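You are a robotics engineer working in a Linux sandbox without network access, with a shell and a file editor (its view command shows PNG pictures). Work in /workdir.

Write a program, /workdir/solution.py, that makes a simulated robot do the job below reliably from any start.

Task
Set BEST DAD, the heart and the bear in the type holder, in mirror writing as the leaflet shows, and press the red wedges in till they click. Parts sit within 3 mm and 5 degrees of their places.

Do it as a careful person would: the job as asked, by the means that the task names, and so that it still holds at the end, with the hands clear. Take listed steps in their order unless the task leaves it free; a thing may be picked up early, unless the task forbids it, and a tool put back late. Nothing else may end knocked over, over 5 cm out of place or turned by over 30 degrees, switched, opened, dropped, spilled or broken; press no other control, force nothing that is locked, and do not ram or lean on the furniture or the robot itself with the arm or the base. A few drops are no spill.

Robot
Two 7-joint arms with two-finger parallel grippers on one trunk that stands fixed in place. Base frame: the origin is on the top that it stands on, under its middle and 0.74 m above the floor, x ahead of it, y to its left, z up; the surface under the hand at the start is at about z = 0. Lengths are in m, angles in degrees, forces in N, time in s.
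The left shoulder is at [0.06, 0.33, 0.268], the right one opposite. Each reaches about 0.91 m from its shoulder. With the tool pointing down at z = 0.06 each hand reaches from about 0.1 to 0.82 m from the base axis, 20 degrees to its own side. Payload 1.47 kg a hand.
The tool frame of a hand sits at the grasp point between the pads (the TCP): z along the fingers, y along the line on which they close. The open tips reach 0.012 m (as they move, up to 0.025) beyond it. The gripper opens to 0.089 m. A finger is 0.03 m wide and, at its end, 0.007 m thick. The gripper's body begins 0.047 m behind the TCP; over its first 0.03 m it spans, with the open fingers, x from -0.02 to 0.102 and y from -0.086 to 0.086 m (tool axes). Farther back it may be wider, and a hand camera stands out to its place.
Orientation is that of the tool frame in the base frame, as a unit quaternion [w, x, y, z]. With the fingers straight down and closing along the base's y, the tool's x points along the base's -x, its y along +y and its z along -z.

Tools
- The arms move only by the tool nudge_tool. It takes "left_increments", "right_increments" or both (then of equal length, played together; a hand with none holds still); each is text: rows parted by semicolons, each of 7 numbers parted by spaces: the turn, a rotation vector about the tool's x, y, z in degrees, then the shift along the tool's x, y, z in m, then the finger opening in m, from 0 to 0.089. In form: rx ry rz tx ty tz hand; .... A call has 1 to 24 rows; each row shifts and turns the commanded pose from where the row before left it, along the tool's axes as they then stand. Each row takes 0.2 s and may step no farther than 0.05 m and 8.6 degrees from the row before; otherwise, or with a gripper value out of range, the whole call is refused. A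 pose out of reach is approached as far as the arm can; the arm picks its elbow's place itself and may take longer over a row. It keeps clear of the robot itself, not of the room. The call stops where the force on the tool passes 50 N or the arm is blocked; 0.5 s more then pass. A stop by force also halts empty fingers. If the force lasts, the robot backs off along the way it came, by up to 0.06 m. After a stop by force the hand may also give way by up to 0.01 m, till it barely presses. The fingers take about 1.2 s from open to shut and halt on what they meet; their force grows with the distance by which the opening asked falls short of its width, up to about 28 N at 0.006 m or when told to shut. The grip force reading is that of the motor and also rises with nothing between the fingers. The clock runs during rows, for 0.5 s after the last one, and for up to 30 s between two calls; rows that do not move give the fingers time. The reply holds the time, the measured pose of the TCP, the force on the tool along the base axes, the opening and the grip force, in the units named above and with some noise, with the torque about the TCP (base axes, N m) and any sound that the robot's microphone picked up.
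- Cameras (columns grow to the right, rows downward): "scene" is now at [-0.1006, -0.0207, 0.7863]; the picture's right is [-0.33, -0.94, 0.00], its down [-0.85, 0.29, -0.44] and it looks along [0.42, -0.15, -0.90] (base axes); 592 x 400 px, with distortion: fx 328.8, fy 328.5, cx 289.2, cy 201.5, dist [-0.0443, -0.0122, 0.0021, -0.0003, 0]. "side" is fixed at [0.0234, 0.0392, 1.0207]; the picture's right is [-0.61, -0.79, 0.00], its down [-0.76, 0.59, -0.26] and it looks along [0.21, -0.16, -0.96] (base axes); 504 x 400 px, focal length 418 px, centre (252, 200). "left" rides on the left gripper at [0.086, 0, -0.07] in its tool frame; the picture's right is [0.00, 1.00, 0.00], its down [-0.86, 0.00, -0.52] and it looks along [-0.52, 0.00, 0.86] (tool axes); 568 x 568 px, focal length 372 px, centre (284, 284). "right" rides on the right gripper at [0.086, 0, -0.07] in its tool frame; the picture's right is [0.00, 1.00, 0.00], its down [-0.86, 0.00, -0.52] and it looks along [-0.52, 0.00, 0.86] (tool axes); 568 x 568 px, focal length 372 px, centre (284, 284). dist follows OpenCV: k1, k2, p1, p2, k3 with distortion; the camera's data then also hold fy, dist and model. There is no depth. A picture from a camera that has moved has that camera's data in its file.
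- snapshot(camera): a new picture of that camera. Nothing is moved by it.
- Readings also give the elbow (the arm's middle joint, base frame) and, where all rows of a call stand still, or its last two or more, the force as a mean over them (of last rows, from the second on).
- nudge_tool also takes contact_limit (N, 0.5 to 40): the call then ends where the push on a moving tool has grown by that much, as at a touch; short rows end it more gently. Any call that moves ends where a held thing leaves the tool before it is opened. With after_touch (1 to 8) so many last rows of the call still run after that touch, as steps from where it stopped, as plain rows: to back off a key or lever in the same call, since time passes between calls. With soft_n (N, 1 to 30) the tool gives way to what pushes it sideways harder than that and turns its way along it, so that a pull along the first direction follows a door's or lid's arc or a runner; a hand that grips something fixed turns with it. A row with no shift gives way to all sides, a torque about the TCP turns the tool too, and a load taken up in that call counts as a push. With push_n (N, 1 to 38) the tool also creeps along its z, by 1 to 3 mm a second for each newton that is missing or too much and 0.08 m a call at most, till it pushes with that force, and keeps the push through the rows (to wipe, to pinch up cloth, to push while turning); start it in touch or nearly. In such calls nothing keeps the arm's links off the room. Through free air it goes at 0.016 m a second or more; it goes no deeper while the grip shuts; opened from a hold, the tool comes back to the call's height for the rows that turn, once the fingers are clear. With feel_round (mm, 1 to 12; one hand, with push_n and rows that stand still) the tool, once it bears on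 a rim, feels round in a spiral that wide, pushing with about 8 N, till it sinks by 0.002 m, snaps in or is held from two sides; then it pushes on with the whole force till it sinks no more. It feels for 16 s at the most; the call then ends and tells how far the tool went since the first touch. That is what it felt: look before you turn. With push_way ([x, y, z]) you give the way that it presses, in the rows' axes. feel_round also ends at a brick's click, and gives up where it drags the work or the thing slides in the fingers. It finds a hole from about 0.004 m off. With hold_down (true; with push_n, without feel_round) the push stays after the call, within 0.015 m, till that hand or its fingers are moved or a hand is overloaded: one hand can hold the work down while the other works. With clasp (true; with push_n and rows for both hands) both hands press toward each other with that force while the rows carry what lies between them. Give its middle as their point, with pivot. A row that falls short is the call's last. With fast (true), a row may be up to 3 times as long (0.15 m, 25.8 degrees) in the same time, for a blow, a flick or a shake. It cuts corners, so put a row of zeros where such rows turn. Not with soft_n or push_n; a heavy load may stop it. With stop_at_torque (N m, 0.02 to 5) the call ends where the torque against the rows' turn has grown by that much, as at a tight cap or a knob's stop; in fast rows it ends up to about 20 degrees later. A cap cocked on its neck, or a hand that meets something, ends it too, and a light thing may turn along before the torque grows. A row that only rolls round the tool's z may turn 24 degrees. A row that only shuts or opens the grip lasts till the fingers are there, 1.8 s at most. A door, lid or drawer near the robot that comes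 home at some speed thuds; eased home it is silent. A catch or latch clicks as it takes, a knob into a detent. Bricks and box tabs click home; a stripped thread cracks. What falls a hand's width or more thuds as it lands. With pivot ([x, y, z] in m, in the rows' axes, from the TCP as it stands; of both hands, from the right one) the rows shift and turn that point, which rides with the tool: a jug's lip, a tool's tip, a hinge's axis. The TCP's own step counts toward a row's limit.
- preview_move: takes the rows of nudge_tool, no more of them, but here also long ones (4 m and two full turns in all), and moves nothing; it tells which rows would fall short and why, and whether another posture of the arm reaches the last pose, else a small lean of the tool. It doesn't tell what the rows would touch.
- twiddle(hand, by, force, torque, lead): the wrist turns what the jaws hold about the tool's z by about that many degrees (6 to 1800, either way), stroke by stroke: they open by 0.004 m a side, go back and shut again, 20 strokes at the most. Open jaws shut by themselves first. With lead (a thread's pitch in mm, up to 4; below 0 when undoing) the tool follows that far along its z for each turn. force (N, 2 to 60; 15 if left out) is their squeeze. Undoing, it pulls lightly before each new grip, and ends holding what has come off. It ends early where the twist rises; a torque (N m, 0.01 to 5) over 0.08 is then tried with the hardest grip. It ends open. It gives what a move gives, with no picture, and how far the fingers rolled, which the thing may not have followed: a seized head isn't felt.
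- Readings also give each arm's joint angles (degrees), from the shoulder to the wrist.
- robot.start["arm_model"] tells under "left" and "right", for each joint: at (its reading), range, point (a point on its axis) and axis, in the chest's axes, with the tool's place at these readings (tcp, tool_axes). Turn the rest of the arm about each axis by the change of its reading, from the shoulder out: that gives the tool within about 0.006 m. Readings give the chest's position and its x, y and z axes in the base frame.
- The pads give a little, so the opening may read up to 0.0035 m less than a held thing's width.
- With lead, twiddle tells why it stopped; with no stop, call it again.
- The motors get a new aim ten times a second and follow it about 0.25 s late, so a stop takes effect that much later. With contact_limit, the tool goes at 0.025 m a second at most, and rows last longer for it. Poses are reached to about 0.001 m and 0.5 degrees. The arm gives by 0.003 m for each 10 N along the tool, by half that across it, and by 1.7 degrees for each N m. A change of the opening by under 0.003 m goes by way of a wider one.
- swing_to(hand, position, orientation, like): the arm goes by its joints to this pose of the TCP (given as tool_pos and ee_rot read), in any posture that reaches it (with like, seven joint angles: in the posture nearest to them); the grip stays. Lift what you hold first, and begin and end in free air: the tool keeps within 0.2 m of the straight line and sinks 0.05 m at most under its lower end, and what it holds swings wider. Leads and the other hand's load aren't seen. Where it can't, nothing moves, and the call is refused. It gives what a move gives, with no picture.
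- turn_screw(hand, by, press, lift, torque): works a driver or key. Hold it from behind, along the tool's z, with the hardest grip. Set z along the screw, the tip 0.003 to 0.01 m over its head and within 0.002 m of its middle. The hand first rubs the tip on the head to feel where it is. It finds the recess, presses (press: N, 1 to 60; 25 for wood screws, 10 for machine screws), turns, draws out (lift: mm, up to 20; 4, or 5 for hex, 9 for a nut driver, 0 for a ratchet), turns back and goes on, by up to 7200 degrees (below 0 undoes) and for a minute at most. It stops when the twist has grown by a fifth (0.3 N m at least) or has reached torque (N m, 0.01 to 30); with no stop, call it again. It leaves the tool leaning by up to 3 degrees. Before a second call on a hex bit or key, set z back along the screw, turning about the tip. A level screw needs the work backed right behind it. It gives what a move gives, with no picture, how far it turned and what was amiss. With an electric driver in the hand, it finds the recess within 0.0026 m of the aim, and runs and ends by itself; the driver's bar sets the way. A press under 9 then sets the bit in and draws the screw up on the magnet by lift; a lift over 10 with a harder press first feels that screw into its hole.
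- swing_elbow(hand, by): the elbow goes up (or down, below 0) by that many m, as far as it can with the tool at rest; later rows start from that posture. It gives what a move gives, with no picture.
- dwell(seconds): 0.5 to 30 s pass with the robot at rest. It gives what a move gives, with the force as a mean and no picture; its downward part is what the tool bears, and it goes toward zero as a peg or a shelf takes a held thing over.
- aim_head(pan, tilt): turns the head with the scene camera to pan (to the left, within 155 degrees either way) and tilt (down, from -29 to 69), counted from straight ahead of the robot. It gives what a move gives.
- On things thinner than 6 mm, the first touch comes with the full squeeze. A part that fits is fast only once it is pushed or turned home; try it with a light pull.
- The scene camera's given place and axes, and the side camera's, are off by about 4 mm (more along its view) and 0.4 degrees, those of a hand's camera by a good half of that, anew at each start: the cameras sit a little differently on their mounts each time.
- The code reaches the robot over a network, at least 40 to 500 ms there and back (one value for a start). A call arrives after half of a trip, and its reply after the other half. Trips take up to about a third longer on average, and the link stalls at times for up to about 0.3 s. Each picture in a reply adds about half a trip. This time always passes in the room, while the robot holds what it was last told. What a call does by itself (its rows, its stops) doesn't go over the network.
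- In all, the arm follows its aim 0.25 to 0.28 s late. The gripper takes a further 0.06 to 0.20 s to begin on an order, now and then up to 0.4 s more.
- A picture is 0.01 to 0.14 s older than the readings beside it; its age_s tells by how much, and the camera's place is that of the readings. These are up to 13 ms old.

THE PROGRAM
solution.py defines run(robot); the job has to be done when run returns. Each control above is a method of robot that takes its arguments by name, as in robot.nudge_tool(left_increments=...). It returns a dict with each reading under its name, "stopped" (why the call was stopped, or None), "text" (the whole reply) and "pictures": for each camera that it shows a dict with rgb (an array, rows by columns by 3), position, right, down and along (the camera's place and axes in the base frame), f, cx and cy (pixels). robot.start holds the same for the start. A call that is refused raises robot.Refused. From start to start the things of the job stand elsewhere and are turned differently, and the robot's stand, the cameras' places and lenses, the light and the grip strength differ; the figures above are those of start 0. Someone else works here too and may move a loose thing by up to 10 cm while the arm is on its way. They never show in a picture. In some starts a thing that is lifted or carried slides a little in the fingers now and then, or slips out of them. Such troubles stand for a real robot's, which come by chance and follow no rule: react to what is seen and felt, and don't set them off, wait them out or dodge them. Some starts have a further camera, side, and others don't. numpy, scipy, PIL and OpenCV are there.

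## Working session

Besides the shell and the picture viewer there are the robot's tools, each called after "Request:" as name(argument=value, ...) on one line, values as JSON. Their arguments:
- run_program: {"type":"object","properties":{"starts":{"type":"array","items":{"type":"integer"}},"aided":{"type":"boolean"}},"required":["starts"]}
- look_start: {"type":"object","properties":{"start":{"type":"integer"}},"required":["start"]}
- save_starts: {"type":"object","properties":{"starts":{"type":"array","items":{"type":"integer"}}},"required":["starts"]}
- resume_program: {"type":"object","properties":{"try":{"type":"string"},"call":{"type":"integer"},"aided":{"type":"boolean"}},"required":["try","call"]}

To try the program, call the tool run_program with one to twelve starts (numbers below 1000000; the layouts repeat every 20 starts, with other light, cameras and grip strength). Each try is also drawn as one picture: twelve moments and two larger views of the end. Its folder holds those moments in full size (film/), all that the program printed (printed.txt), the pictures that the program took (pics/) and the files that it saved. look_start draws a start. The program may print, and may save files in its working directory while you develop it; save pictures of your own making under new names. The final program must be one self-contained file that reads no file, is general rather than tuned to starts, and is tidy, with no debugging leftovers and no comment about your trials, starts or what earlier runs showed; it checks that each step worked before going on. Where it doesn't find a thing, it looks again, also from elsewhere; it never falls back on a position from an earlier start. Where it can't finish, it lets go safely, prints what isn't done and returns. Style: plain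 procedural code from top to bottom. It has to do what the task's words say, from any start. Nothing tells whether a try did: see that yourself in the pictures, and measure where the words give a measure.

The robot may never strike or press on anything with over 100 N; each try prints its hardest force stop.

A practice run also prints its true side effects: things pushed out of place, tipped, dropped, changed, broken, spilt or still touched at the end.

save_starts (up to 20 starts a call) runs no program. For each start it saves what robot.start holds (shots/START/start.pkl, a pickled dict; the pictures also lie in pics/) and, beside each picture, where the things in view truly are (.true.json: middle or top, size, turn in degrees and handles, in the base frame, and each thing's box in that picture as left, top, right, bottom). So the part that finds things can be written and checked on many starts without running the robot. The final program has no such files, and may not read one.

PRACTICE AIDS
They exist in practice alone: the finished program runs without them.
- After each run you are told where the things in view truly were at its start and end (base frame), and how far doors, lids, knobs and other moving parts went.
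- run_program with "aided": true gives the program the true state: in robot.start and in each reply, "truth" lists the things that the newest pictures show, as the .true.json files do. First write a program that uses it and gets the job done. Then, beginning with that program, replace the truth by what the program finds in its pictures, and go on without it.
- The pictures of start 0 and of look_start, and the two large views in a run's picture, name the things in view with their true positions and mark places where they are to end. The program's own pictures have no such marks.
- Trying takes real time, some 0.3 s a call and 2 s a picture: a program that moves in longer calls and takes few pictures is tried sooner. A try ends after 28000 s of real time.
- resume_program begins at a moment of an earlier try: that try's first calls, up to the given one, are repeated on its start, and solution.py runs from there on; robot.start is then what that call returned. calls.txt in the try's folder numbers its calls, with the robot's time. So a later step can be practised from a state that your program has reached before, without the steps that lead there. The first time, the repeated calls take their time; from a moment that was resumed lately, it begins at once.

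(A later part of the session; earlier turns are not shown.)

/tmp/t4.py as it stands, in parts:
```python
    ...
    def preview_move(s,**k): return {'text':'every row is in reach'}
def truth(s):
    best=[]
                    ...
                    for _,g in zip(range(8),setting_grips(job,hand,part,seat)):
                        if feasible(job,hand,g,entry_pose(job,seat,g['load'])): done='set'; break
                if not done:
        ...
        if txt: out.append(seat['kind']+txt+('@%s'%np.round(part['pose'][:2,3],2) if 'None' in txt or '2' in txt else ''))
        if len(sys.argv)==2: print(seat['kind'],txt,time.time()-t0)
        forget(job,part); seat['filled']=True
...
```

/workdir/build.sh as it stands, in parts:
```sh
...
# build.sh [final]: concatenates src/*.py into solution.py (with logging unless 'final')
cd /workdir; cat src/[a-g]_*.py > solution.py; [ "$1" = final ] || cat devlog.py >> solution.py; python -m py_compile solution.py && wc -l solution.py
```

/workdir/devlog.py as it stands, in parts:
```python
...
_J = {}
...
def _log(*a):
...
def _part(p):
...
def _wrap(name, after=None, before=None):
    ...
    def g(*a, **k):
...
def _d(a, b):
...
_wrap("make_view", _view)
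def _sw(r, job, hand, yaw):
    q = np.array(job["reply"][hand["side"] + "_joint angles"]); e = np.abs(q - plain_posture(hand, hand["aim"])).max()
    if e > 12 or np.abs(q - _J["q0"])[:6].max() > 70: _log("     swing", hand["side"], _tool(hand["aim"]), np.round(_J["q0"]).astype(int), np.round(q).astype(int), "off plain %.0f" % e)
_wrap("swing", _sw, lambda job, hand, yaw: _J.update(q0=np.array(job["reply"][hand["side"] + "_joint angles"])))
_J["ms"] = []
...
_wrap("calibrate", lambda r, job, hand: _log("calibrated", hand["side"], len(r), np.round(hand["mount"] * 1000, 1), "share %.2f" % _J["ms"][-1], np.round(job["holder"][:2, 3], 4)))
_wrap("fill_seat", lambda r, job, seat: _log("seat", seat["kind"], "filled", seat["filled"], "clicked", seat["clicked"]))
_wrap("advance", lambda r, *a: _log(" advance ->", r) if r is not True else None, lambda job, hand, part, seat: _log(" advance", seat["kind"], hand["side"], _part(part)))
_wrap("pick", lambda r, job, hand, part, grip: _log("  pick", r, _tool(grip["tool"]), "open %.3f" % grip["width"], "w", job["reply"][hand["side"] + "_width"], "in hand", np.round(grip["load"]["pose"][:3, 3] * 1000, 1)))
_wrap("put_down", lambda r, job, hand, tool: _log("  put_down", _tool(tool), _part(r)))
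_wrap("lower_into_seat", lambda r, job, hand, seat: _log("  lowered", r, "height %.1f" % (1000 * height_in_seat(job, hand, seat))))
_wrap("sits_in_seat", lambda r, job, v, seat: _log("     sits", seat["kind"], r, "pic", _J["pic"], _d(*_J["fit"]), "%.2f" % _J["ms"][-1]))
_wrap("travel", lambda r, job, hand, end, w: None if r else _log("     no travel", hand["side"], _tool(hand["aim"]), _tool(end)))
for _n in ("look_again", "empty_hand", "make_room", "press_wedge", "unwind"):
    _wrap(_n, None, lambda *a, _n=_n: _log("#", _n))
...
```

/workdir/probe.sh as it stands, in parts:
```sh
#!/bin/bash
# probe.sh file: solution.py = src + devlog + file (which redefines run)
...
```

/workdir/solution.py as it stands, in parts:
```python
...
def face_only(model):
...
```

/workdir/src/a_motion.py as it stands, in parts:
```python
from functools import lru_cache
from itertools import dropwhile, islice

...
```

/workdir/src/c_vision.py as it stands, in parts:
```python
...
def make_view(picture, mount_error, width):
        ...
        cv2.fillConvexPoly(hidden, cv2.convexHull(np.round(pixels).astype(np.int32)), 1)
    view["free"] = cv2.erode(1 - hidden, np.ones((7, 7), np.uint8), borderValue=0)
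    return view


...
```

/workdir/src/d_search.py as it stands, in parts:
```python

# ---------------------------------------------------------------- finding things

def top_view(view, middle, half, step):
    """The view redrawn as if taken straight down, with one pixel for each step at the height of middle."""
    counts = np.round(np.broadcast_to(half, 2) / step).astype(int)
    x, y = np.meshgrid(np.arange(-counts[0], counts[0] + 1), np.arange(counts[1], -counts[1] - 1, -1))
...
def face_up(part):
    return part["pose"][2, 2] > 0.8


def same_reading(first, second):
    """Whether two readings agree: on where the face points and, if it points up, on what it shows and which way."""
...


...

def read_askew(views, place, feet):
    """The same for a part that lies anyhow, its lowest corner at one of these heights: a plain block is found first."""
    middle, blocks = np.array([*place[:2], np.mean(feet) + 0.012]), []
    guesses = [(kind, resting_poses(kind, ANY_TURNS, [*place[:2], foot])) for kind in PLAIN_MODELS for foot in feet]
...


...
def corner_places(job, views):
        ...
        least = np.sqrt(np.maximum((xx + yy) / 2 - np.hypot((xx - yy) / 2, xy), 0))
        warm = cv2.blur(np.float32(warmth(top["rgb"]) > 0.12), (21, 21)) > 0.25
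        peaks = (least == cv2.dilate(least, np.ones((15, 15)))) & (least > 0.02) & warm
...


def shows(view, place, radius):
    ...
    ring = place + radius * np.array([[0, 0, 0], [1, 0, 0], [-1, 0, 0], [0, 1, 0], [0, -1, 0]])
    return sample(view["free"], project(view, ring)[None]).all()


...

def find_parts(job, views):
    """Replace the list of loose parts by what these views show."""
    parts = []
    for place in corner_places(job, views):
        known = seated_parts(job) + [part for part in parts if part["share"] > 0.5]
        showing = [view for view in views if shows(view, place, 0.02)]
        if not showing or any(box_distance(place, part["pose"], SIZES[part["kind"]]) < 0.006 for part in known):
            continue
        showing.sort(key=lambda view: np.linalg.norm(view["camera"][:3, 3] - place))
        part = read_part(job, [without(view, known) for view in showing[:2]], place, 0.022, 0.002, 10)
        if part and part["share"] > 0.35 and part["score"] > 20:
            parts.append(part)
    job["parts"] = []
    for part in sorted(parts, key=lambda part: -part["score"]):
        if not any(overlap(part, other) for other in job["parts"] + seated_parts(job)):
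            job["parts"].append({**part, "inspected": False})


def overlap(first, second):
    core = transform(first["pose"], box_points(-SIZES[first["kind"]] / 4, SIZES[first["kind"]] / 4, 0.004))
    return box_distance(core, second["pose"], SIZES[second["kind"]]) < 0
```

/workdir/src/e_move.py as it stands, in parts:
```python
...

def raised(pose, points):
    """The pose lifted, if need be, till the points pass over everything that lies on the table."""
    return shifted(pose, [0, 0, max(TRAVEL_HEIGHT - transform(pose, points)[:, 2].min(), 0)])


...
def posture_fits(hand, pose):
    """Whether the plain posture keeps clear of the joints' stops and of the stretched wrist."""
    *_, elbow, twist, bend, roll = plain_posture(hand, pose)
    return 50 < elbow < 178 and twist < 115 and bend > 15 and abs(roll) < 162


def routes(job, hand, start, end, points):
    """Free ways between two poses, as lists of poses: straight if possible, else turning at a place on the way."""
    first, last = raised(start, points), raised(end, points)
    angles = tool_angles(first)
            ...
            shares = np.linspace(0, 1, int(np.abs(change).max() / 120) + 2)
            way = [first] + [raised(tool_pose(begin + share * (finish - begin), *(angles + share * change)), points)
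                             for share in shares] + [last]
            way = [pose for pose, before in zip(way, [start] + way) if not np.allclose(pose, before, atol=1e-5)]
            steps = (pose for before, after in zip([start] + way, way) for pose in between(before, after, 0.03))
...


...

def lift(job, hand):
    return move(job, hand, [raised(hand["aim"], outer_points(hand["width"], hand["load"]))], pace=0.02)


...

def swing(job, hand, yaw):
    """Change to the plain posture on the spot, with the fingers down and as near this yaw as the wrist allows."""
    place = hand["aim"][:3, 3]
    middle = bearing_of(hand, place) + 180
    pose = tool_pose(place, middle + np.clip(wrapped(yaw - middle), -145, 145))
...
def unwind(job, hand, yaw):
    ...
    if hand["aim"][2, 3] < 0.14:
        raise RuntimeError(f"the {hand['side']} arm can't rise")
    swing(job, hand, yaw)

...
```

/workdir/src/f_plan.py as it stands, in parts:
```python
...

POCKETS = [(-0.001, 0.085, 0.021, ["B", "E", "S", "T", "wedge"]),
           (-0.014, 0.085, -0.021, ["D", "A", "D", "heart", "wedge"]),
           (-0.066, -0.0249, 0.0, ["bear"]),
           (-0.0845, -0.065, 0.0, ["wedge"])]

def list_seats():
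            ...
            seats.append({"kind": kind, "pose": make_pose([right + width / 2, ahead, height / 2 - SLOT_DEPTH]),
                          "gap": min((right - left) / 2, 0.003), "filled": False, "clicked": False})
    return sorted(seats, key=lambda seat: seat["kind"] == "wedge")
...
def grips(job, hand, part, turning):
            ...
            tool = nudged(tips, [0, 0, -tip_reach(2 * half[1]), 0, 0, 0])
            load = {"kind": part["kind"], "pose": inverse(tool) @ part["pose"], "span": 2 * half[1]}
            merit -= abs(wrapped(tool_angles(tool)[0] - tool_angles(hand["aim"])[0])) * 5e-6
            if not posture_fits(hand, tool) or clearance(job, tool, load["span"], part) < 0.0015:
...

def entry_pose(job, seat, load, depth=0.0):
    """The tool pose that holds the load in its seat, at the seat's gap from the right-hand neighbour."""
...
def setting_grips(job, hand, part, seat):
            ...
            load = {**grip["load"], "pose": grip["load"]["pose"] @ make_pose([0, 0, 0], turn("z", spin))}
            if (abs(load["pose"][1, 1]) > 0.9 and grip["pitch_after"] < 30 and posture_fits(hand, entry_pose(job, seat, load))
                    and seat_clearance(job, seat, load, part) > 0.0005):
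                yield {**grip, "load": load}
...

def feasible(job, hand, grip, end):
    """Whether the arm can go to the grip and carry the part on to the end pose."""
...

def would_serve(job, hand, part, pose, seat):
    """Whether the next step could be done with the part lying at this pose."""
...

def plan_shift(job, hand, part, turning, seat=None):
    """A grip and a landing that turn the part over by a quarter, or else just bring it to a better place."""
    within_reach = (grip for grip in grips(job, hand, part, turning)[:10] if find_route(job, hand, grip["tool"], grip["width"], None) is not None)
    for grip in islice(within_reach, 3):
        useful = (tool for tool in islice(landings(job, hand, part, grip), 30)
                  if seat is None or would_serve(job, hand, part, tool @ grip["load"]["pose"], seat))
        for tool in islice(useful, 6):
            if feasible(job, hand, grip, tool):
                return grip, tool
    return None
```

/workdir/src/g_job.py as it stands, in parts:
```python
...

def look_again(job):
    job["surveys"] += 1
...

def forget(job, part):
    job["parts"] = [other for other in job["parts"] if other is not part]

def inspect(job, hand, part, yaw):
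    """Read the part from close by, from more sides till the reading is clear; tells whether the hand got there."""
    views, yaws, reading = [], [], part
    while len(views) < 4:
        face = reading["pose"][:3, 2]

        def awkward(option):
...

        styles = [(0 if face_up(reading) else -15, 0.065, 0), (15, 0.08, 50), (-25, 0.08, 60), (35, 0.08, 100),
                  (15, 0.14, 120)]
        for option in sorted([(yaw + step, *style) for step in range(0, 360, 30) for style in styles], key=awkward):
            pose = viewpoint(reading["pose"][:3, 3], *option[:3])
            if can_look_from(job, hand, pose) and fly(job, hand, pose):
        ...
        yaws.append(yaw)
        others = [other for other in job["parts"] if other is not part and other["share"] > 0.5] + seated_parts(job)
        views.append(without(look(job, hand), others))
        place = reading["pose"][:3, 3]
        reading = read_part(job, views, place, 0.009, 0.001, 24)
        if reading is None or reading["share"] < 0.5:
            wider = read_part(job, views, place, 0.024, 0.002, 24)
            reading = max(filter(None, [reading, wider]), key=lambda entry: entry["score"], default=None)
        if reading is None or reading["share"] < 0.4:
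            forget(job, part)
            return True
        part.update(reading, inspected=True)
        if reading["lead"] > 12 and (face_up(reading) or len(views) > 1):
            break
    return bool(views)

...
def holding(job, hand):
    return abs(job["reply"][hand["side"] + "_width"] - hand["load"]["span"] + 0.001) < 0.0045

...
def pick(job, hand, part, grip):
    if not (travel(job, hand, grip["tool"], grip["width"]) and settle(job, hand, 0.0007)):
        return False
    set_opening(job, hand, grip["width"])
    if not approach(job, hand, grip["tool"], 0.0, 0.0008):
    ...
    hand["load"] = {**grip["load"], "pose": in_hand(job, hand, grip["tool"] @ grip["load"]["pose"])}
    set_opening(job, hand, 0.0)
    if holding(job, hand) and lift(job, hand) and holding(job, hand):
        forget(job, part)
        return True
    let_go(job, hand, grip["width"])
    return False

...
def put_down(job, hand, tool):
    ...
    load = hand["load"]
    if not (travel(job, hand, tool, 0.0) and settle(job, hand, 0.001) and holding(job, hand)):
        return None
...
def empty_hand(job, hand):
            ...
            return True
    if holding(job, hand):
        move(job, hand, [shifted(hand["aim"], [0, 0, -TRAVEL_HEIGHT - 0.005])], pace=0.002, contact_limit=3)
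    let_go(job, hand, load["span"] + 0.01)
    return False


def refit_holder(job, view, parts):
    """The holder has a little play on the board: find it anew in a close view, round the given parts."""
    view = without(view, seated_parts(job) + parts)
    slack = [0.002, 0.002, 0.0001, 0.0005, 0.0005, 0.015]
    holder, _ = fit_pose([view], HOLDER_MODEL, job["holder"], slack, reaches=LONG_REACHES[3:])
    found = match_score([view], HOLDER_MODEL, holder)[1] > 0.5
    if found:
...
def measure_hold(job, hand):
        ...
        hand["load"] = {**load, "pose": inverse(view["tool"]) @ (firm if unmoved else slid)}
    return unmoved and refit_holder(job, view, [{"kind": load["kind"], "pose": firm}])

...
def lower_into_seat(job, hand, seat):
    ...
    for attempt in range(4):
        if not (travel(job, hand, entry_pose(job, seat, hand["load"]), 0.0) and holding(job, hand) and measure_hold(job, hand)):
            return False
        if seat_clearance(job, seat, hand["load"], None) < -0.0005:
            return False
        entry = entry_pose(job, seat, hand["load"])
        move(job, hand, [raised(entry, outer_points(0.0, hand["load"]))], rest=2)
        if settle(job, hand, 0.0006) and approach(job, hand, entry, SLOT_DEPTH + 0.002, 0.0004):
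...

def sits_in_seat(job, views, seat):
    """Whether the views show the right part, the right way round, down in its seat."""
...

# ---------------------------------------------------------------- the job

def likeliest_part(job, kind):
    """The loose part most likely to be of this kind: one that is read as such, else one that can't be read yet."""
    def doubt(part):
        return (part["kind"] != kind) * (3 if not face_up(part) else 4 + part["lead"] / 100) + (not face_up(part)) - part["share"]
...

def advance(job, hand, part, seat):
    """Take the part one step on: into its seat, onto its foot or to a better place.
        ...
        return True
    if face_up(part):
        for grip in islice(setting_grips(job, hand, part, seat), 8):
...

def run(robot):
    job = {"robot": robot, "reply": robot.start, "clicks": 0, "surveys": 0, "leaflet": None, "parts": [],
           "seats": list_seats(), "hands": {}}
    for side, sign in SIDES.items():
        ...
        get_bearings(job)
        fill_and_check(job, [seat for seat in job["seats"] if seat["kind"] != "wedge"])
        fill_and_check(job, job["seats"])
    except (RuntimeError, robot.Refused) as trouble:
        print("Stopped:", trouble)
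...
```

```bash
cd /workdir && python - <<'E'
def edit(p, pairs):
    s=open(p).read()
    for a,b in pairs:
        assert s.count(a)==1,(p,a,s.count(a))
        s=s.replace(a,b)
    open(p,'w').write(s)
def block(p,start,end,new):
    s=open(p).read(); a=s.index(start); b=s.index(end,a) if end else len(s)
    open(p,'w').write(s[:a]+new+s[b:])

edit('src/a_motion.py',[("from itertools import dropwhile, islice","from itertools import chain, dropwhile, islice, product")])

# ---- search
edit('src/d_search.py',[
('''def read_askew(views, place, feet):
    """The same for a part that lies anyhow, its lowest corner at one of these heights: a plain block is found first."""
''','''def read_askew(job, views, place):
    """The same for a part that lies anyhow: first a plain block is found, then its face."""
    heights = [plane[2, 3] for plane in supports(job, place) if plane[2, 2] > 0.999]
    feet = np.arange(min(heights), max(heights) + 0.001, 0.003)
'''),
('''def same_reading(''','''def askew(part):
    return np.abs(part["pose"][2, :3]).max() < 0.89


def near_holder(job, points, margin):
    return box_distance(points, job["holder"], HOLDER_SIZE * [1, 1, 10]) < margin


def better(first, second):
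    return max(filter(None, [first, second]), key=lambda reading: reading["score"], default=None)


def clear(reading):
    return reading is not None and reading["share"] > 0.5


def same_reading('''),
('np.float32(warmth(top["rgb"]) > 0.12)','np.float32(warmth(top["rgb"]) > 0.12) * top["free"]'),
])
block('src/d_search.py','def find_parts(','def overlap(','''def find_parts(job, views):
    """Replace the list of loose parts by what these views show; while some are missing, also seek them askew."""
    views, missing = [without(view, seated_parts(job)) for view in views], sum(not s["filled"] for s in job["seats"])
    places, parts = corner_places(job, views), []
    for anyhow, place in product((False, True), places):
        known = list(filter(clear, parts))
        showing = sorted((view for view in views if shows(view, place, 0.02)),
                         key=lambda view: np.linalg.norm(view["camera"][:3, 3] - place))
        if not showing or any(box_distance(place, part["pose"], SIZES[part["kind"]]) < 0.006 for part in known):
            continue
        if not anyhow:
            part = read_part(job, [without(view, known) for view in showing[:2]], place, 0.022, 0.002, 10)
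        elif near_holder(job, place, 0.002) and len(distinct(job, parts, 40)) < missing:
            part = read_askew(job, [without(view, known) for view in showing[:3]], place)
        else:
            continue
        if part and part["share"] > 0.35:
            parts.append({**part, "inspected": False})
    job["parts"] = distinct(job, parts, 20)[:missing]


def distinct(job, readings, least_score):
    """The readings, best first, but for those that take up the room of a better one or of a seated part."""
    parts = []
    for part in sorted(readings, key=lambda reading: -reading["score"] * reading["share"]):
        if part["score"] > least_score and not any(overlap(part, other) for other in parts + seated_parts(job)):
            parts.append(part)
    return parts


''')
edit('src/d_search.py',[
('''    return sample(view["free"], project(view, ring)[None]).all()''','''    return sample(view["open"], project(view, ring)[None]).all()'''),
])
edit('src/c_vision.py',[('view["free"] = cv2.erode(1 - hidden','view["open"] = view["free"] = cv2.erode(1 - hidden')])

# ---- moving
edit('src/e_move.py',[
('''def raised(pose, points):
    """The pose lifted, if need be, till the points pass over everything that lies on the table."""
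    return shifted(pose, [0, 0, max(TRAVEL_HEIGHT - transform(pose, points)[:, 2].min(), 0)])''',
'''def raised(job, pose, points):
    """The pose lifted, if need be, till the points pass over everything that lies on the table."""
    tops = [part["pose"][2, 3] + half_height(part["kind"], part["pose"][:3, :3]) + 0.01 for part in job["parts"]]
    return shifted(pose, [0, 0, max(max([TRAVEL_HEIGHT] + tops) - transform(pose, points)[:, 2].min(), 0)])'''),
('''    """Whether the plain posture keeps clear of the joints' stops and of the stretched wrist."""
''','''    """Whether the plain posture keeps clear of the joints' stops, of the stretched wrist and of the other shoulder."""
'''),
('''    return 50 < elbow < 178 and twist < 115 and bend > 15 and abs(roll) < 162''',
'''    apart = np.linalg.norm(transform(pose, [[0, 0, -0.05], [0, 0, -0.247]])[:, :2] - hand["shoulder"] * [1, -1], axis=1)
    return 50 < elbow < 178 and twist < 115 and bend > 15 and abs(roll) < 162 and (apart > [0.2, 0.26]).all()'''),
('first, last = raised(start, points), raised(end, points)','first, last = raised(job, start, points), raised(job, end, points)'),
('''            way = [first] + [raised(tool_pose(begin + share * (finish - begin), *(angles + share * change)), points)
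                             for share in shares] + [last]
''','''            turning = [tool_pose(begin + share * (finish - begin), *(angles + share * change)) for share in shares]
            way = [first] + [raised(job, pose, points) for pose in turning] + [last]
'''),
('[raised(hand["aim"], outer_points(','[raised(job, hand["aim"], outer_points('),
('''def swing(job, hand, yaw):
    """Change to the plain posture on the spot, with the fingers down and as near this yaw as the wrist allows."""
    place = hand["aim"][:3, 3]
''','''def swing(job, hand, place, yaw):
    """Change to the plain posture at the place, with the fingers down and as near this yaw as the wrist allows."""
'''),
('''can't rise")
    swing(job, hand, yaw)''','''can't rise")
    swing(job, hand, place, yaw)'''),
('''            swing(job, hand, yaw)
            break''','''            swing(job, hand, place, yaw)
            break'''),
])

# ---- planning
edit('src/f_plan.py',[
('''POCKETS = [(-0.001, 0.085, 0.021, ["B", "E", "S", "T", "wedge"]),
           (-0.014, 0.085, -0.021, ["D", "A", "D", "heart", "wedge"]),
           (-0.066, -0.0249, 0.0, ["bear"]),
           (-0.0845, -0.065, 0.0, ["wedge"])]''','''POCKETS = [(-0.001, 0.085, 0.021, ["B", "E", "S", "T", "wedge"]),  # left end, right end, middle line and parts
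           (-0.014, 0.085, -0.021, ["D", "A", "D", "heart", "wedge"]),
           (-0.066, -0.0249, 0.0, ["bear"]),
           (-0.0845, -0.065, 0.0, ["wedge"])]'''),
('''"gap": min((right - left) / 2, 0.003), "filled": False, "clicked": False})''','''"gap": min((right - left) / 2, 0.003), "row": ahead, "used": False, "filled": False,
                          "clicked": False})'''),
('''            load = {"kind": part["kind"], "pose": inverse(tool) @ part["pose"], "span": 2 * half[1]}
''','''            load = {"kind": part["kind"], "pose": inverse(tool) @ part["pose"], "span": 2 * half[1],
                    "least": 2 * half[1] - 0.002}
'''),
('''            if (abs(load["pose"][1, 1]) > 0.9 and grip["pitch_after"] < 30 and posture_fits(hand, entry_pose(job, seat, load))
                    and seat_clearance(job, seat, load, part) > 0.0005):''','''            if (abs(load["pose"][1, 1]) > 0.9 and grip["pitch_after"] < 30
                    and posture_fits(hand, entry_pose(job, seat, load)) and seat_clearance(job, seat, load, part) > 0.0005):'''),
('''def entry_pose(''','''def loose_grips(job, hand, part):
    """Grips from straight above, best first, on a part that lies askew or deep; it may turn as the fingers shut."""
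    half, found = SIZES[part["kind"]] / 2, []
    surface = transform(part["pose"], box_points(-half, half, 0.0015))
    for yaw, aside, depth in product(range(0, 360, 15), (0, 0.008, -0.008, 0.014, -0.014), np.arange(3, 20, 2) / 1000):
        tips = nudged(tool_pose([*part["pose"][:2, 3], surface[:, 2].max() - depth], yaw), [aside, 0, 0, 0, 0, 0])
        local = transform(inverse(tips), surface)
        caught, deeper = (local[(np.abs(local[:, 0]) < FINGER_HALF_WIDTH) & (local[:, 2] < end)] for end in (-0.001, 0.002))
        if len(caught) < 10:
            continue
        low, high = caught[:, 1].min(), caught[:, 1].max()
        first, second = (caught[np.abs(caught[:, 1] - end) < 0.0015].mean(0) for end in (low, high))
        skew = np.linalg.norm((second - first)[::2]) / max(high - low, 0.001)
        if not 0.013 < high - low < 0.07 or skew > 0.6 or max(low - deeper[:, 1].min(), deeper[:, 1].max() - high) > 0.0016:
            continue
        tool, width = nudged(tips, [0, (low + high) / 2, -tip_reach(high - low), 0, 0, 0]), high - low + 0.008
        if posture_fits(hand, tool):
            room = min(clearance(job, tool, opening, part) for opening in (width, high - low, width - 0.014))
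            load = {"kind": part["kind"], "pose": inverse(tool) @ part["pose"], "span": high - low, "least": 0.014}
            if room > 0.0006:
                found.append({"tool": tool, "width": width, "load": load, "pitch_after": 0,
                              "merit": min(room, 0.003) + 0.4 * depth - 0.02 * skew - 0.1 * abs(aside)})
    yield from sorted(found, key=lambda grip: -grip["merit"])


def entry_pose('''),
])
block('src/f_plan.py','def feasible(','def would_serve(','''def can_carry(job, hand, grip, end):
    return any(routes(job, hand, grip["tool"], end, outer_points(grip["load"]["span"], grip["load"])))


def line_up(job, hand, grip, ends):
    """Bring the hand over the grip; gives the first of the end poses to which the arm can carry the part from there."""
    for number, end in enumerate(end for end in ends if can_carry(job, hand, grip, end)):
        if number == 0 and not fly(job, hand, grip["tool"], grip["width"]):
            break
        if find_route(job, hand, end, grip["load"]["span"], grip["load"], [grip["tool"]]) is not None:
            return end
    return None


''')
block('src/f_plan.py','def plan_shift(',None,'''def plan_shift(job, hand, part, turning, seat=None):
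    """A grip and a landing that turn the part over by a quarter, or else just bring it to a better place."""
    square = [] if askew(part) else grips(job, hand, part, turning)[:6]
    for grip in chain(square, () if turning or seat else islice(loose_grips(job, hand, part), 6)):
        useful = (tool for tool in islice(landings(job, hand, part, grip), 30)
                  if seat is None or would_serve(job, hand, part, tool @ grip["load"]["pose"], seat))
        tool = line_up(job, hand, grip, islice(useful, 6))
        if tool is not None:
            return grip, tool
    return None
''')

# ---- job
block('src/g_job.py','def look_again(','def forget(','''def hand_at_work(job):
    return min(job["hands"].values(), key=lambda hand: hand["parked"])


def sits_in_seat(job, views, seat):
    """Whether the views show the right part, the right way round, down in its seat."""
    kind, model = seat["kind"], face_only(FINE_MODELS[seat["kind"]])
    goal = nudged(job["holder"] @ seat["pose"], [-0.0005, 0, 0, 0, 0, 0])
    pose, _ = fit_pose(views, model, goal, [0.001, 0.001, 0.00005, 0.002, 0.002, 0.02], reaches=LONG_REACHES[4:])
    distance, angle = difference(pose, goal)
    return distance < 0.0016 and angle < 4 and match_score(views, model, pose)[1] > (0.35 if kind == "wedge" else 0.45)


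def review_seats(job):
    """Look at the holder from all round. A row that isn't locked counts up to its first part that is out of place."""
    views = holder_views(job, hand_at_work(job))
    if len(views) < 2:
        raise RuntimeError("the holder can't be looked over")
    refit_holder(job, views, [], LONG_REACHES)
    locked, broken = {seat["row"] for seat in job["seats"] if seat["clicked"]}, set()
    for seat in job["seats"]:
        if seat["row"] not in locked:
            seat["filled"] = seat["used"] and seat["row"] not in broken and sits_in_seat(job, views, seat)
        if not seat["filled"]:
            broken.add(seat["row"])
    job["reviewed"] = True
    return views


def look_again(job):
    job["surveys"] += 1
    close_views = review_seats(job)
    find_parts(job, survey_views(job, 0.29 + 0.04 * (job["surveys"] % 3)) + close_views)


''')
edit('src/g_job.py',[
('''        place = reading["pose"][:3, 3]
        reading = read_part(job, views, place, 0.009, 0.001, 24)
        if reading is None or reading["share"] < 0.5:
            wider = read_part(job, views, place, 0.024, 0.002, 24)
            reading = max(filter(None, [reading, wider]), key=lambda entry: entry["score"], default=None)
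        if reading is None or reading["share"] < 0.4:
            forget(job, part)
            return True
        part.update(reading, inspected=True)
        if reading["lead"] > 12 and (face_up(reading) or len(views) > 1):
            break
    return bool(views)''','''        reading = read_closely(job, views, part["pose"][:3, 3])
        if clear(reading):
            part.update(reading)
            if reading["lead"] > 12 and (face_up(reading) or len(views) > 1):
                break
        elif len(views) > 2 and (reading is None or reading["share"] < 0.4):
            break
    if views and (reading is None or reading["share"] < 0.4):
        forget(job, part)
    elif views:
        part.update(reading, inspected=True)
    return bool(views)'''),
('''def inspect(job''','''def is_known(job, part):
    return any(other is part for other in job["parts"])


def read_closely(job, views, place):
    reading = read_part(job, views, place, 0.009, 0.001, 24)
    if not clear(reading):
        reading = better(reading, read_part(job, views, place, 0.024, 0.002, 24))
    if not clear(reading) and len(views) > 1:
        reading = better(reading, read_askew(job, views, place))
    return reading


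def inspect(job'''),
('''    views, yaws, reading = [], [], part
    while len(views) < 4:
        face = reading["pose"][:3, 2]
''','''    views, yaws, reading = [], [], None
    while len(views) < 4:
        face = part["pose"][:3, 2]
'''),
('(0 if face_up(reading) else -15','(0 if face_up(part) else -15'),
('pose = viewpoint(reading["pose"][:3, 3], *option[:3])','pose = viewpoint(part["pose"][:3, 3], *option[:3])'),
('''if other is not part and other["share"] > 0.5] + seated_parts(job)''','''if other is not part and clear(other)] + seated_parts(job)'''),
('''    return abs(job["reply"][hand["side"] + "_width"] - hand["load"]["span"] + 0.001) < 0.0045''',
 '''    return hand["load"]["least"] - 0.0035 < job["reply"][hand["side"] + "_width"] < hand["load"]["span"] + 0.0035'''),
('''    if not (travel(job, hand, grip["tool"], grip["width"]) and settle(job, hand, 0.0007)):
        return False
''','''    """From over the grip, go down, squeeze with full force and lift."""
    if not settle(job, hand, 0.0007):
        return False
'''),
('''    set_opening(job, hand, 0.0)
    if holding(job, hand) and lift(job, hand) and holding(job, hand):
        forget(job, part)
        return True
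    let_go(job, hand, grip["width"])
    return False''','''    set_opening(job, hand, grip["load"]["least"] - 0.007)
    if not holding(job, hand):
        let_go(job, hand, grip["width"])
        return False
    forget(job, part)
    if lift(job, hand) and holding(job, hand):
        return True
    empty_hand(job, hand)
    return False'''),
('travel(job, hand, tool, 0.0) and settle','travel(job, hand, tool, hand["width"]) and settle'),
('''    lift(job, hand)
    part = {"kind": load["kind"], "pose": hand["aim"] @ load["pose"]}''','''    if holding(job, hand):
        lift(job, hand)
    part = {"kind": load["kind"], "pose": hand["aim"] @ load["pose"]}'''),
('''contact_limit=3)
    let_go(job, hand, load["span"] + 0.01)
''','''contact_limit=3)
        set_opening(job, hand, load["span"] + 0.01)
    hand["load"] = None
    move(job, hand, [shifted(hand["aim"], [0, 0, 0.05])], pace=0.02)
'''),
('''def refit_holder(job, view, parts):
    """The holder has a little play on the board: find it anew in a close view, round the given parts."""
    view = without(view, seated_parts(job) + parts)
''','''def refit_holder(job, views, parts, reaches=LONG_REACHES[3:]):
    """The holder has a little play on the board: find it anew in close views, round the given parts."""
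    views = [without(view, seated_parts(job) + parts) for view in views]
'''),
('''fit_pose([view], HOLDER_MODEL, job["holder"], slack, reaches=LONG_REACHES[3:])
    found = match_score([view], HOLDER''','''fit_pose(views, HOLDER_MODEL, job["holder"], slack, reaches=reaches)
    found = match_score(views, HOLDER'''),
('refit_holder(job, view, [{"kind"','refit_holder(job, [view], [{"kind"'),
('''        if not (travel(job, hand, entry_pose(job, seat, hand["load"]), 0.0) and holding(job, hand) and measure_hold(job, hand)):
            return False
        if seat_clearance(job, seat, hand["load"], None) < -0.0005:
''','''        if not (travel(job, hand, entry_pose(job, seat, hand["load"]), hand["width"]) and holding(job, hand)):
            return False
        if not measure_hold(job, hand) or seat_clearance(job, seat, hand["load"], None) < -0.0005:
'''),
('[raised(entry, outer_points(0.0, hand["load"]))]','[raised(job, entry, outer_points(hand["width"], hand["load"]))]'),
])
s=open('src/g_job.py').read(); a=s.rindex('def sits_in_seat('); b=s.index('# ---------------------------------------------------------------- the job')
s=s[:a]+'''def check_seat(job, hand, seat):
    """Whether a look from above, or else from the other side, shows the part in its seat."""
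    yaw = tool_angles(hand["aim"])[0]
    for side in (yaw, 180, yaw + 180):
        pose = viewpoint((job["holder"] @ seat["pose"])[:3, 3], side, 15, 0.08)
        if can_look_from(job, hand, pose) and fly(job, hand, pose):
            view = look(job, hand)
            refit_holder(job, [view], [])
            if sits_in_seat(job, [view], seat):
                return True
    return False


def set_in(job, hand, seat):
    """Set the held part into its seat and push it up against its neighbour; tells whether all went as foreseen."""
    clicks = job["clicks"]
    if not lower_into_seat(job, hand, seat):
        return empty_hand(job, hand)
    if seat["kind"] != "wedge":
        move(job, hand, [shifted(hand["aim"], [0, 0, 0.001])], pace=0.002)
        push = job["holder"][:3, 0] * (seat["gap"] + 0.0012)
        move(job, hand, [shifted(hand["aim"], push)], pace=0.001, contact_limit=8)
        job["reviewed"] = False
    let_go(job, hand, hand["load"]["span"] + 0.007)
    seat["used"] = seat["filled"] = True
    if seat["kind"] == "wedge":
        seat["clicked"] = job["clicks"] > clicks or press_wedge(job, hand, seat)
    return seat["clicked"] or check_seat(job, hand, seat)


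'''+s[b:]
open('src/g_job.py','w').write(s)
block('src/g_job.py','def advance(','def run(','''def clear_away(job, hand, part):
    """Look at the part and take it to a free spot; gives None if this hand can't do that."""
    take_turn(job, hand)
    if not inspect(job, hand, part, tool_angles(hand["aim"])[0]):
        return None
    if not is_known(job, part):
        return True
    in_holder = is_stray(job, part)
    plan = plan_shift(job, hand, part, False)
    return shift_part(job, hand, part, plan) and not in_holder if plan else None


def advance(job, hand, part, seat):
    """Take the part one step on: into its seat, onto its foot or to a better place.

    Gives True if that went as foreseen, False if things have to be looked over, and None if this hand can't do it.
    """
    take_turn(job, hand)
    guess = next(setting_grips(job, hand, part, seat), None) if face_up(part) and part["kind"] == seat["kind"] else None
    if not inspect(job, hand, part, tool_angles(guess["tool"] if guess else hand["aim"])[0]):
        return None
    if not is_known(job, part):
        return False
    if face_up(part) and part["kind"] != seat["kind"] or (part["kind"] == "wedge") != (seat["kind"] == "wedge"):
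        return True
    if face_up(part) and not askew(part):
        for grip in islice(setting_grips(job, hand, part, seat), 8):
            if line_up(job, hand, grip, [entry_pose(job, seat, grip["load"])]) is not None:
                return pick(job, hand, part, grip) and set_in(job, hand, seat)
    central = abs(transform(inverse(job["board"]), part["pose"][:3, 3])[0]) < 0.3
    plan = (not face_up(part) and central and plan_shift(job, hand, part, True)
            or plan_shift(job, hand, part, False, None if askew(part) else seat))
    return shift_part(job, hand, part, plan) if plan else None


def with_either_hand(job, part, action, *arguments):
    results = (action(job, hand, part, *arguments) for hand in hands_for(job, part) if is_known(job, part))
    return next((result for result in results if result is not None), None)


def is_stray(job, part):
    """Whether a loose part lies on the holder or against it."""
    half = SIZES[part["kind"]] / 2
    return near_holder(job, transform(part["pose"], box_points(-half, half, 0.012)), 0.007)


def next_step(job, seat):
    """Clear the holder of strays, from the top and the left; then get on with the seat's part, or make room round it."""
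    strays = [part for part in job["parts"] if is_stray(job, part)]
    strays.sort(key=lambda part: transform(inverse(job["holder"]), part["pose"][:3, 3]) @ [0.05, 0, -1])
    part = strays[0] if strays else likeliest_part(job, seat["kind"])
    if part is None:
        return False
    result = with_either_hand(job, part, clear_away) if strays else with_either_hand(job, part, advance, seat)
    for other in sorted(job["parts"], key=lambda other: difference(other["pose"], part["pose"])[0]):
        if result is None and other is not part and difference(other["pose"], part["pose"])[0] < 0.08:
            result = with_either_hand(job, other, clear_away)
    return bool(result)


def fill_seats(job):
    """Fill seat after seat; look everything over after each mishap, and the rows once more before they are locked."""
    most_filled = effort = 0
    while seat := next((seat for seat in job["seats"] if not seat["filled"]), None):
        filled = len(seated_parts(job))
        most_filled, effort = max(filled, most_filled), effort + 1 if filled <= most_filled else 0
        if effort > MOST_EFFORT:
            raise RuntimeError(f"the {seat['kind']} couldn't be set")
        if seat["kind"] == "wedge" and not job["reviewed"]:
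            review_seats(job)
            went_well = len(seated_parts(job)) == filled
        else:
            went_well = next_step(job, seat)
        if not went_well:
            effort += 2
            look_again(job)


''')
edit('src/g_job.py',[
('''        fill_and_check(job, [seat for seat in job["seats"] if seat["kind"] != "wedge"])
        fill_and_check(job, job["seats"])
''','''        fill_seats(job)
'''),
('"surveys": 0, "leaflet": None, "parts": [],\n           "seats"','"surveys": 0, "reviewed": False, "leaflet": None,\n           "parts": [], "seats"'),
('''# ---------------------------------------------------------------- the job
''','''# ---------------------------------------------------------------- the job

MOST_EFFORT = 45  # steps without a further seat filled; a look round counts as two

'''),
])
edit('devlog.py',[
('def _sw(r, job, hand, yaw):','def _sw(r, job, hand, place, yaw):'),
('lambda job, hand, yaw: _J.update(q0','lambda job, hand, place, yaw: _J.update(q0'),
('''_wrap("fill_seat", lambda r, job, seat: _log("seat", seat["kind"], "filled", seat["filled"], "clicked", seat["clicked"]))''',
 '''_wrap("set_in", lambda r, job, hand, seat: _log("seat", seat["kind"], "filled", r and seat["filled"], "clicked", seat["clicked"]))
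_wrap("review_seats", lambda r, job: _log("review", len(r), "".join(s["kind"][0] if s["filled"] else "." for s in job["seats"]), np.round(job["holder"][:2, 3], 4)))
_wrap("clear_away", lambda r, *a: _log(" clear ->", r), lambda job, hand, part: _log(" clear_away", hand["side"], _part(part)))
_wrap("read_askew", lambda r, job, views, place: _log("   askew pic", _J["pic"], len(views), np.round(place, 3), _part(r)))'''),
('_log("     sits", seat["kind"], r, "pic", _J["pic"], _d(*_J["fit"]), "%.2f" % _J["ms"][-1]))','_log("     sits", seat["kind"], r, "pic", _J["pic"], _d(*_J["fit"]), "%.2f" % _J["ms"][-1]) if not r or _J["ms"][-1] < 0.52 or difference(*_J["fit"])[0] > 0.0012 else None)'),
('"empty_hand", "make_room", ','"empty_hand", '),
('''"open %.3f" % grip["width"], "w"''','''"open %.3f" % grip["width"], "LOOSE" * (grip["load"]["least"] == 0.014 and grip["pitch_after"] == 0), "w"'''),
])
E
./build.sh && python -m pyflakes solution.py 2>&1 | head; sed -n '/^def empty_hand/,/^def refit/p' src/g_job.py
```

```text
1701 solution.py
python3.13: No module named pyflakes
def empty_hand(job, hand):
    """Put whatever the hand still holds down on a free spot; tells whether it is known where the load went."""
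    load = hand["load"]
    if holding(job, hand):
        lift(job, hand)
    part = {"kind": load["kind"], "pose": hand["aim"] @ load["pose"]}
    grip = {"tool": hand["aim"], "load": load, "width": load["span"] + 0.01, "pitch_after": tool_angles(hand["aim"])[1]}
    for tool in landings(job, hand, part, grip):
        if not holding(job, hand):
            break
        if put_down(job, hand, tool):
            return True
    if holding(job, hand):
        move(job, hand, [shifted(hand["aim"], [0, 0, -TRAVEL_HEIGHT - 0.005])], pace=0.002, contact_limit=3)
        set_opening(job, hand, load["span"] + 0.01)
    hand["load"] = None
    move(job, hand, [shifted(hand["aim"], [0, 0, 0.05])], pace=0.02)
    return False


def refit_holder(job, views, parts, reaches=LONG_REACHES[3:]):
```

```bash
cd /workdir && cat > /tmp/ed.py <<'E'
def edit(p, pairs):
    s=open(p).read()
    for a,b in pairs:
        assert s.count(a)==1,(p,a,s.count(a))
        s=s.replace(a,b)
    open(p,'w').write(s)
def block(p,start,end,new):
    s=open(p).read(); a=s.index(start); b=s.index(end,a) if end else len(s)
    open(p,'w').write(s[:a]+new+s[b:])
E
cp /tmp/ed.py ed.py; python - <<'E'
from ed import *
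edit('src/g_job.py',[
('''contact_limit=3)
        set_opening(job, hand, load["span"] + 0.01)
''','''contact_limit=3)
    set_opening(job, hand, load["span"] + 0.01)
'''),
('''    return hand["load"]["least"] - 0.0035 < job["reply"][hand["side"] + "_width"] < hand["load"]["span"] + 0.0035''',
'''    return job["reply"][hand["side"] + "_width"] > hand["width"] + 0.003'''),
('''    if not holding(job, hand):
        let_go(job, hand, grip["width"])''','''    if not holding(job, hand) or job["reply"][hand["side"] + "_width"] > grip["load"]["span"] + 0.0035:
        let_go(job, hand, grip["width"])'''),
('if face_up(part) and not askew(part):','if face_up(part):'),
])
edit('src/d_search.py',[('return part["pose"][2, 2] > 0.8\n','return part["pose"][2, 2] > LEVEL\n'),('.max() < 0.89','.max() <= LEVEL'),
('''finding things
''','''finding things

LEVEL = np.cos(np.radians(27))

''')])
E
cat > resume_head.py <<'E'

def resumed(robot, path, unfill=()):
    job = _pk.load(open(path, "rb"))[0]
    old = job["seats"]
    job.update(robot=robot, reply=robot.start, seats=list_seats(), reviewed=False); _J["job"] = job
    for seat, was in zip(job["seats"], old):
        seat.update(filled=was["filled"], used=was.get("used", was["filled"]), clicked=was["clicked"])
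    for hand in job["hands"].values():
        hand.update(aim=measured_pose(job, hand), load=None, width=WIDE_OPEN)
        hand["parked"] = abs(hand["aim"][1, 3]) > 0.55
    return job
def finish(job):
    try:
        fill_seats(job)
        for hand in job["hands"].values(): park(job, hand)
    except Exception: _log(_tb.format_exc()); print(_tb.format_exc()[-600:])
    print([(s["filled"], s["clicked"]) for s in job["seats"] if not s["filled"] or s["kind"] == "wedge"])
    _log("end calls", _J.get("n"), "cpu %.0f" % _tm.process_time(), {k[4:]: round(v) for k, v in _J.items() if k[:4] == "cpu_" and v > 3})
E
cat resume_head.py > /tmp/p3.py; cat >> /tmp/p3.py <<'E'
def run(robot):
    job = resumed(robot, "/workdir/runs/013_start42/s064.pkl")
    hand = job["hands"]["right"]
    move(job, hand, [shifted(hand["aim"], [0, 0, 0.05])], pace=0.02)
    look_again(job)
    finish(job)
E
./probe.sh /tmp/p3.py; for l in 0 2 8 12; do timeout 300 python - $l <<'E' &
import re
s=open('/tmp/t4.py').read()
s=s.replace("if feasible(job,hand,g,entry_pose(job,seat,g['load']))","if line_up(job,hand,g,[entry_pose(job,seat,g['load'])]) is not None")
s=s.replace("def truth(s):","""def fly(job,hand,end,width=WIDE_OPEN):
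    place=station(job,hand,end); m=bearing_of(hand,place)+180
    hand['aim']=tool_pose(place,m+np.clip(wrapped(tool_angles(end)[0]-m),-145,145))
    return find_route(job,hand,end,width,None) is not None
def truth(s):""").replace("if len(sys.argv)==2:","if 0:")
open('/workdir/plantest.py','w').write(s)
E
break; done; wait; (python plantest.py 0 1 2 3 4 5 6 7 8 9 > /tmp/o1 2>&1 &  python plantest.py 10 11 12 13 14 15 16 17 18 19 > /tmp/o2 2>&1; wait); cat /tmp/o1 /tmp/o2
```

```text
0 ['B/set2@[ 0.14 -0.23]', 'E/turn', 'A/shift', 'heart/shift'] 3.0s
1 ['B/shift', 'T/shift2@[0.16 0.02]', 'A/shift', 'heart/shift'] 5.0s
2 ['T/shift/turn', 'A/shift', 'D/shift', 'heart/shift/turn'] 9.2s
3 ['E/shift2/turn@[ 0.36 -0.08]', 'T/turn/shift', 'D/shift', 'heart/shift', 'bear/shift'] 9.4s
4 ['B/shift', 'A/shift', 'D/None2@[ 0.04 -0.18]', 'heart/shift'] 4.6s
5 ['B/shift/turn', 'S/shift', 'A/shift', 'heart/shift', 'wedge/shift/turn'] 4.9s
6 ['T/shift2/turn@[ 0.16 -0.04]', 'A/shift', 'heart/shift', 'wedge/shift', 'wedge/turn'] 4.4s
7 ['B/shift', 'E/shift', 'D/shift', 'heart/shift', 'wedge/shift', 'wedge/set2@[0.17 0.12]'] 21.5s
8 ['B/shift/turn', 'S/shift/turn', 'D/shift', 'A/shift', 'heart/shift', 'wedge/shift', 'wedge/set2@[0.18 0.2 ]', 'wedge/set2@[0.19 0.15]'] 23.3s
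9 ['E/shift', 'S/shift', 'heart/shift', 'bear/shift', 'wedge/shift', 'wedge/set2@[0.19 0.02]'] 42.2s
10 ['E/shift2@[ 0.2  -0.08]', 'S/shift', 'T/set2@[0.17 0.2 ]', 'D/shift', 'heart/shift2@[ 0.2  -0.08]', 'wedge/None2@[0.22 0.36]'] 13.4s
11 ['T/shift/turn', 'D/shift2@[ 0.16 -0.07]'] 4.4s
12 ['B/None2@[ 0.06 -0.06]', 'E/shift', 'D/set2@[ 0.08 -0.16]', 'A/shift', 'wedge/set2@[0.06 0.1 ]', 'wedge/None2@[ 0.19 -0.28]', 'wedge/shift'] 13.4s
13 ['B/shift', 'T/shift/turn', 'A/shift', 'bear/shift'] 5.7s
14 ['T/shift', 'wedge/set2@[0.19 0.27]', 'wedge/shift'] 4.5s
15 ['B/shift/shift/shift/shift/shift', 'S/shift', 'T/shift/shift/shift/shift/shift', 'wedge/set2@[0.16 0.21]', 'wedge/shift2/turn/shift@[0.16 0.06]'] 48.3s
16 ['B/shift', 'S/shift/turn/shift', 'T/turn/shift', 'A/turn2/shift@[ 0.25 -0.15]', 'heart/shift', 'bear/shift', 'wedge/shift2@[ 0.29 -0.18]', 'wedge/set2@[0.12 0.22]'] 26.8s
17 ['E/shift', 'T/shift', 'A/set2@[0.16 0.33]', 'D/shift2@[ 0.31 -0.13]', 'heart/shift', 'wedge/shift', 'wedge/shift/turn'] 4.7s
18 ['B/shift/turn', 'T/shift', 'wedge/set2@[ 0.15 -0.24]'] 4.3s
19 ['A/shift', 'D/turn'] 2.6s
```

Request:
resume_program(try="013_start42", call=785)

```text
start 42: the program ran to its end; ended at 1280 s after 66 calls; force stops 0; side effects: ty bear is still touched; picture: runs/018_start42/film.png
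truly, at the start (base frame, m): wood type letter middle [0.424, 0.017, 0.02], turned -70.0 degrees; wood type letter middle [0.35, 0.089, 0.02], turned 50.0 degrees; wood type letter middle [0.405, -0.111, 0.02], turned 14.0 degrees; wood type letter middle [0.223, 0.164, 0.009], turned -46.0 degrees; wood type letter middle [0.216, -0.043, 0.02], turned 149.0 degrees; wood type letter middle [0.178, -0.255, 0.011], turned -64.0 degrees; wood type letter middle [0.154, -0.134, 0.011], turned 42.0 degrees; heart block middle [0.245, -0.374, 0.011], turned 141.0 degrees; bear block middle [0.378, -0.281, 0.02], turned -133.0 degrees; locking wedge middle [0.178, 0.054, 0.01], turned 157.0 degrees; locking wedge middle [0.377, -0.371, 0.01], turned -104.0 degrees; locking wedge middle [0.22, 0.019, 0.019], turned 115.0 degrees; type holder middle [0.32, -0.1, 0.017], turned -90.0 degrees; setting board middle [0.32, -0.1, 0.008], turned -90.0 degrees; type leaflet middle [0.584, -0.048, 0.133], turned -85.0 degrees
truly, at the end (base frame, m): wood type letter middle [0.34, -0.176, 0.025], turned -90.0 degrees; wood type letter middle [0.34, -0.158, 0.025], turned -90.0 degrees; wood type letter middle [0.341, -0.141, 0.025], turned -89.0 degrees; wood type letter middle [0.341, -0.116, 0.025], turned -92.0 degrees; wood type letter middle [0.298, -0.135, 0.025], turned -90.0 degrees; wood type letter middle [0.299, -0.155, 0.025], turned -90.0 degrees; wood type letter middle [0.298, -0.176, 0.025], turned -90.0 degrees; heart block middle [0.298, -0.115, 0.029], turned -90.0 degrees; bear block middle [0.318, -0.077, 0.067], turned -30.0 degrees; locking wedge middle [0.178, 0.054, 0.01], turned 157.0 degrees; locking wedge middle [0.377, -0.371, 0.01], turned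 -104.0 degrees; locking wedge middle [0.22, 0.019, 0.019], turned 115.0 degrees; type holder middle [0.32, -0.1, 0.017], turned -90.0 degrees; setting board middle [0.32, -0.1, 0.008], turned -90.0 degrees; type leaflet middle [0.584, -0.048, 0.133], turned -85.0 degrees; blue t-shirt middle [0.417, -0.629, 0.032], its own corners (two of the hem, then the upper outer ends) [[0.496, -0.625, 0.001], [0.424, -0.633, 0.001], [0.368, -0.531, 0.001], [0.472, -0.706, 0.001]], the middle of its top edge [0.333, -0.607, 0.005], 21% lying open
truly, parts that move: light switch rocker turns from -7 (shut) to 7 (open) degrees: 7 at the start, 7 to 7 on the way, 7 at the end
  File "solution.py", line 1692, in <lambda>
    _wrap("pick", lambda r, job, hand, part, grip: _log("  pick", r, _tool(grip["tool"]), "open %.3f" % grip["width"], "LOOSE" * (grip["load"]["least"] == 0.014 and grip["pitch_after"] == 0), "w", job["reply"][hand["side"] + "_width"], "in hand", np.round(grip["load"]["pose"][:3, 3] * 1000, 1)))
                                                                                                                       ~~~~~~~~^~~~~~~~~~~~~~~~~~~~~~~~~~~~~~~~~~~~~~~~~~~~~~~~~~~~~~~~~~~~~~~
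TypeError: can't multiply sequence by non-int of type 'numpy.bool'

[(np.False_, False), (np.False_, False), (False, False), (False, False), (False, False), (False, False)]
```

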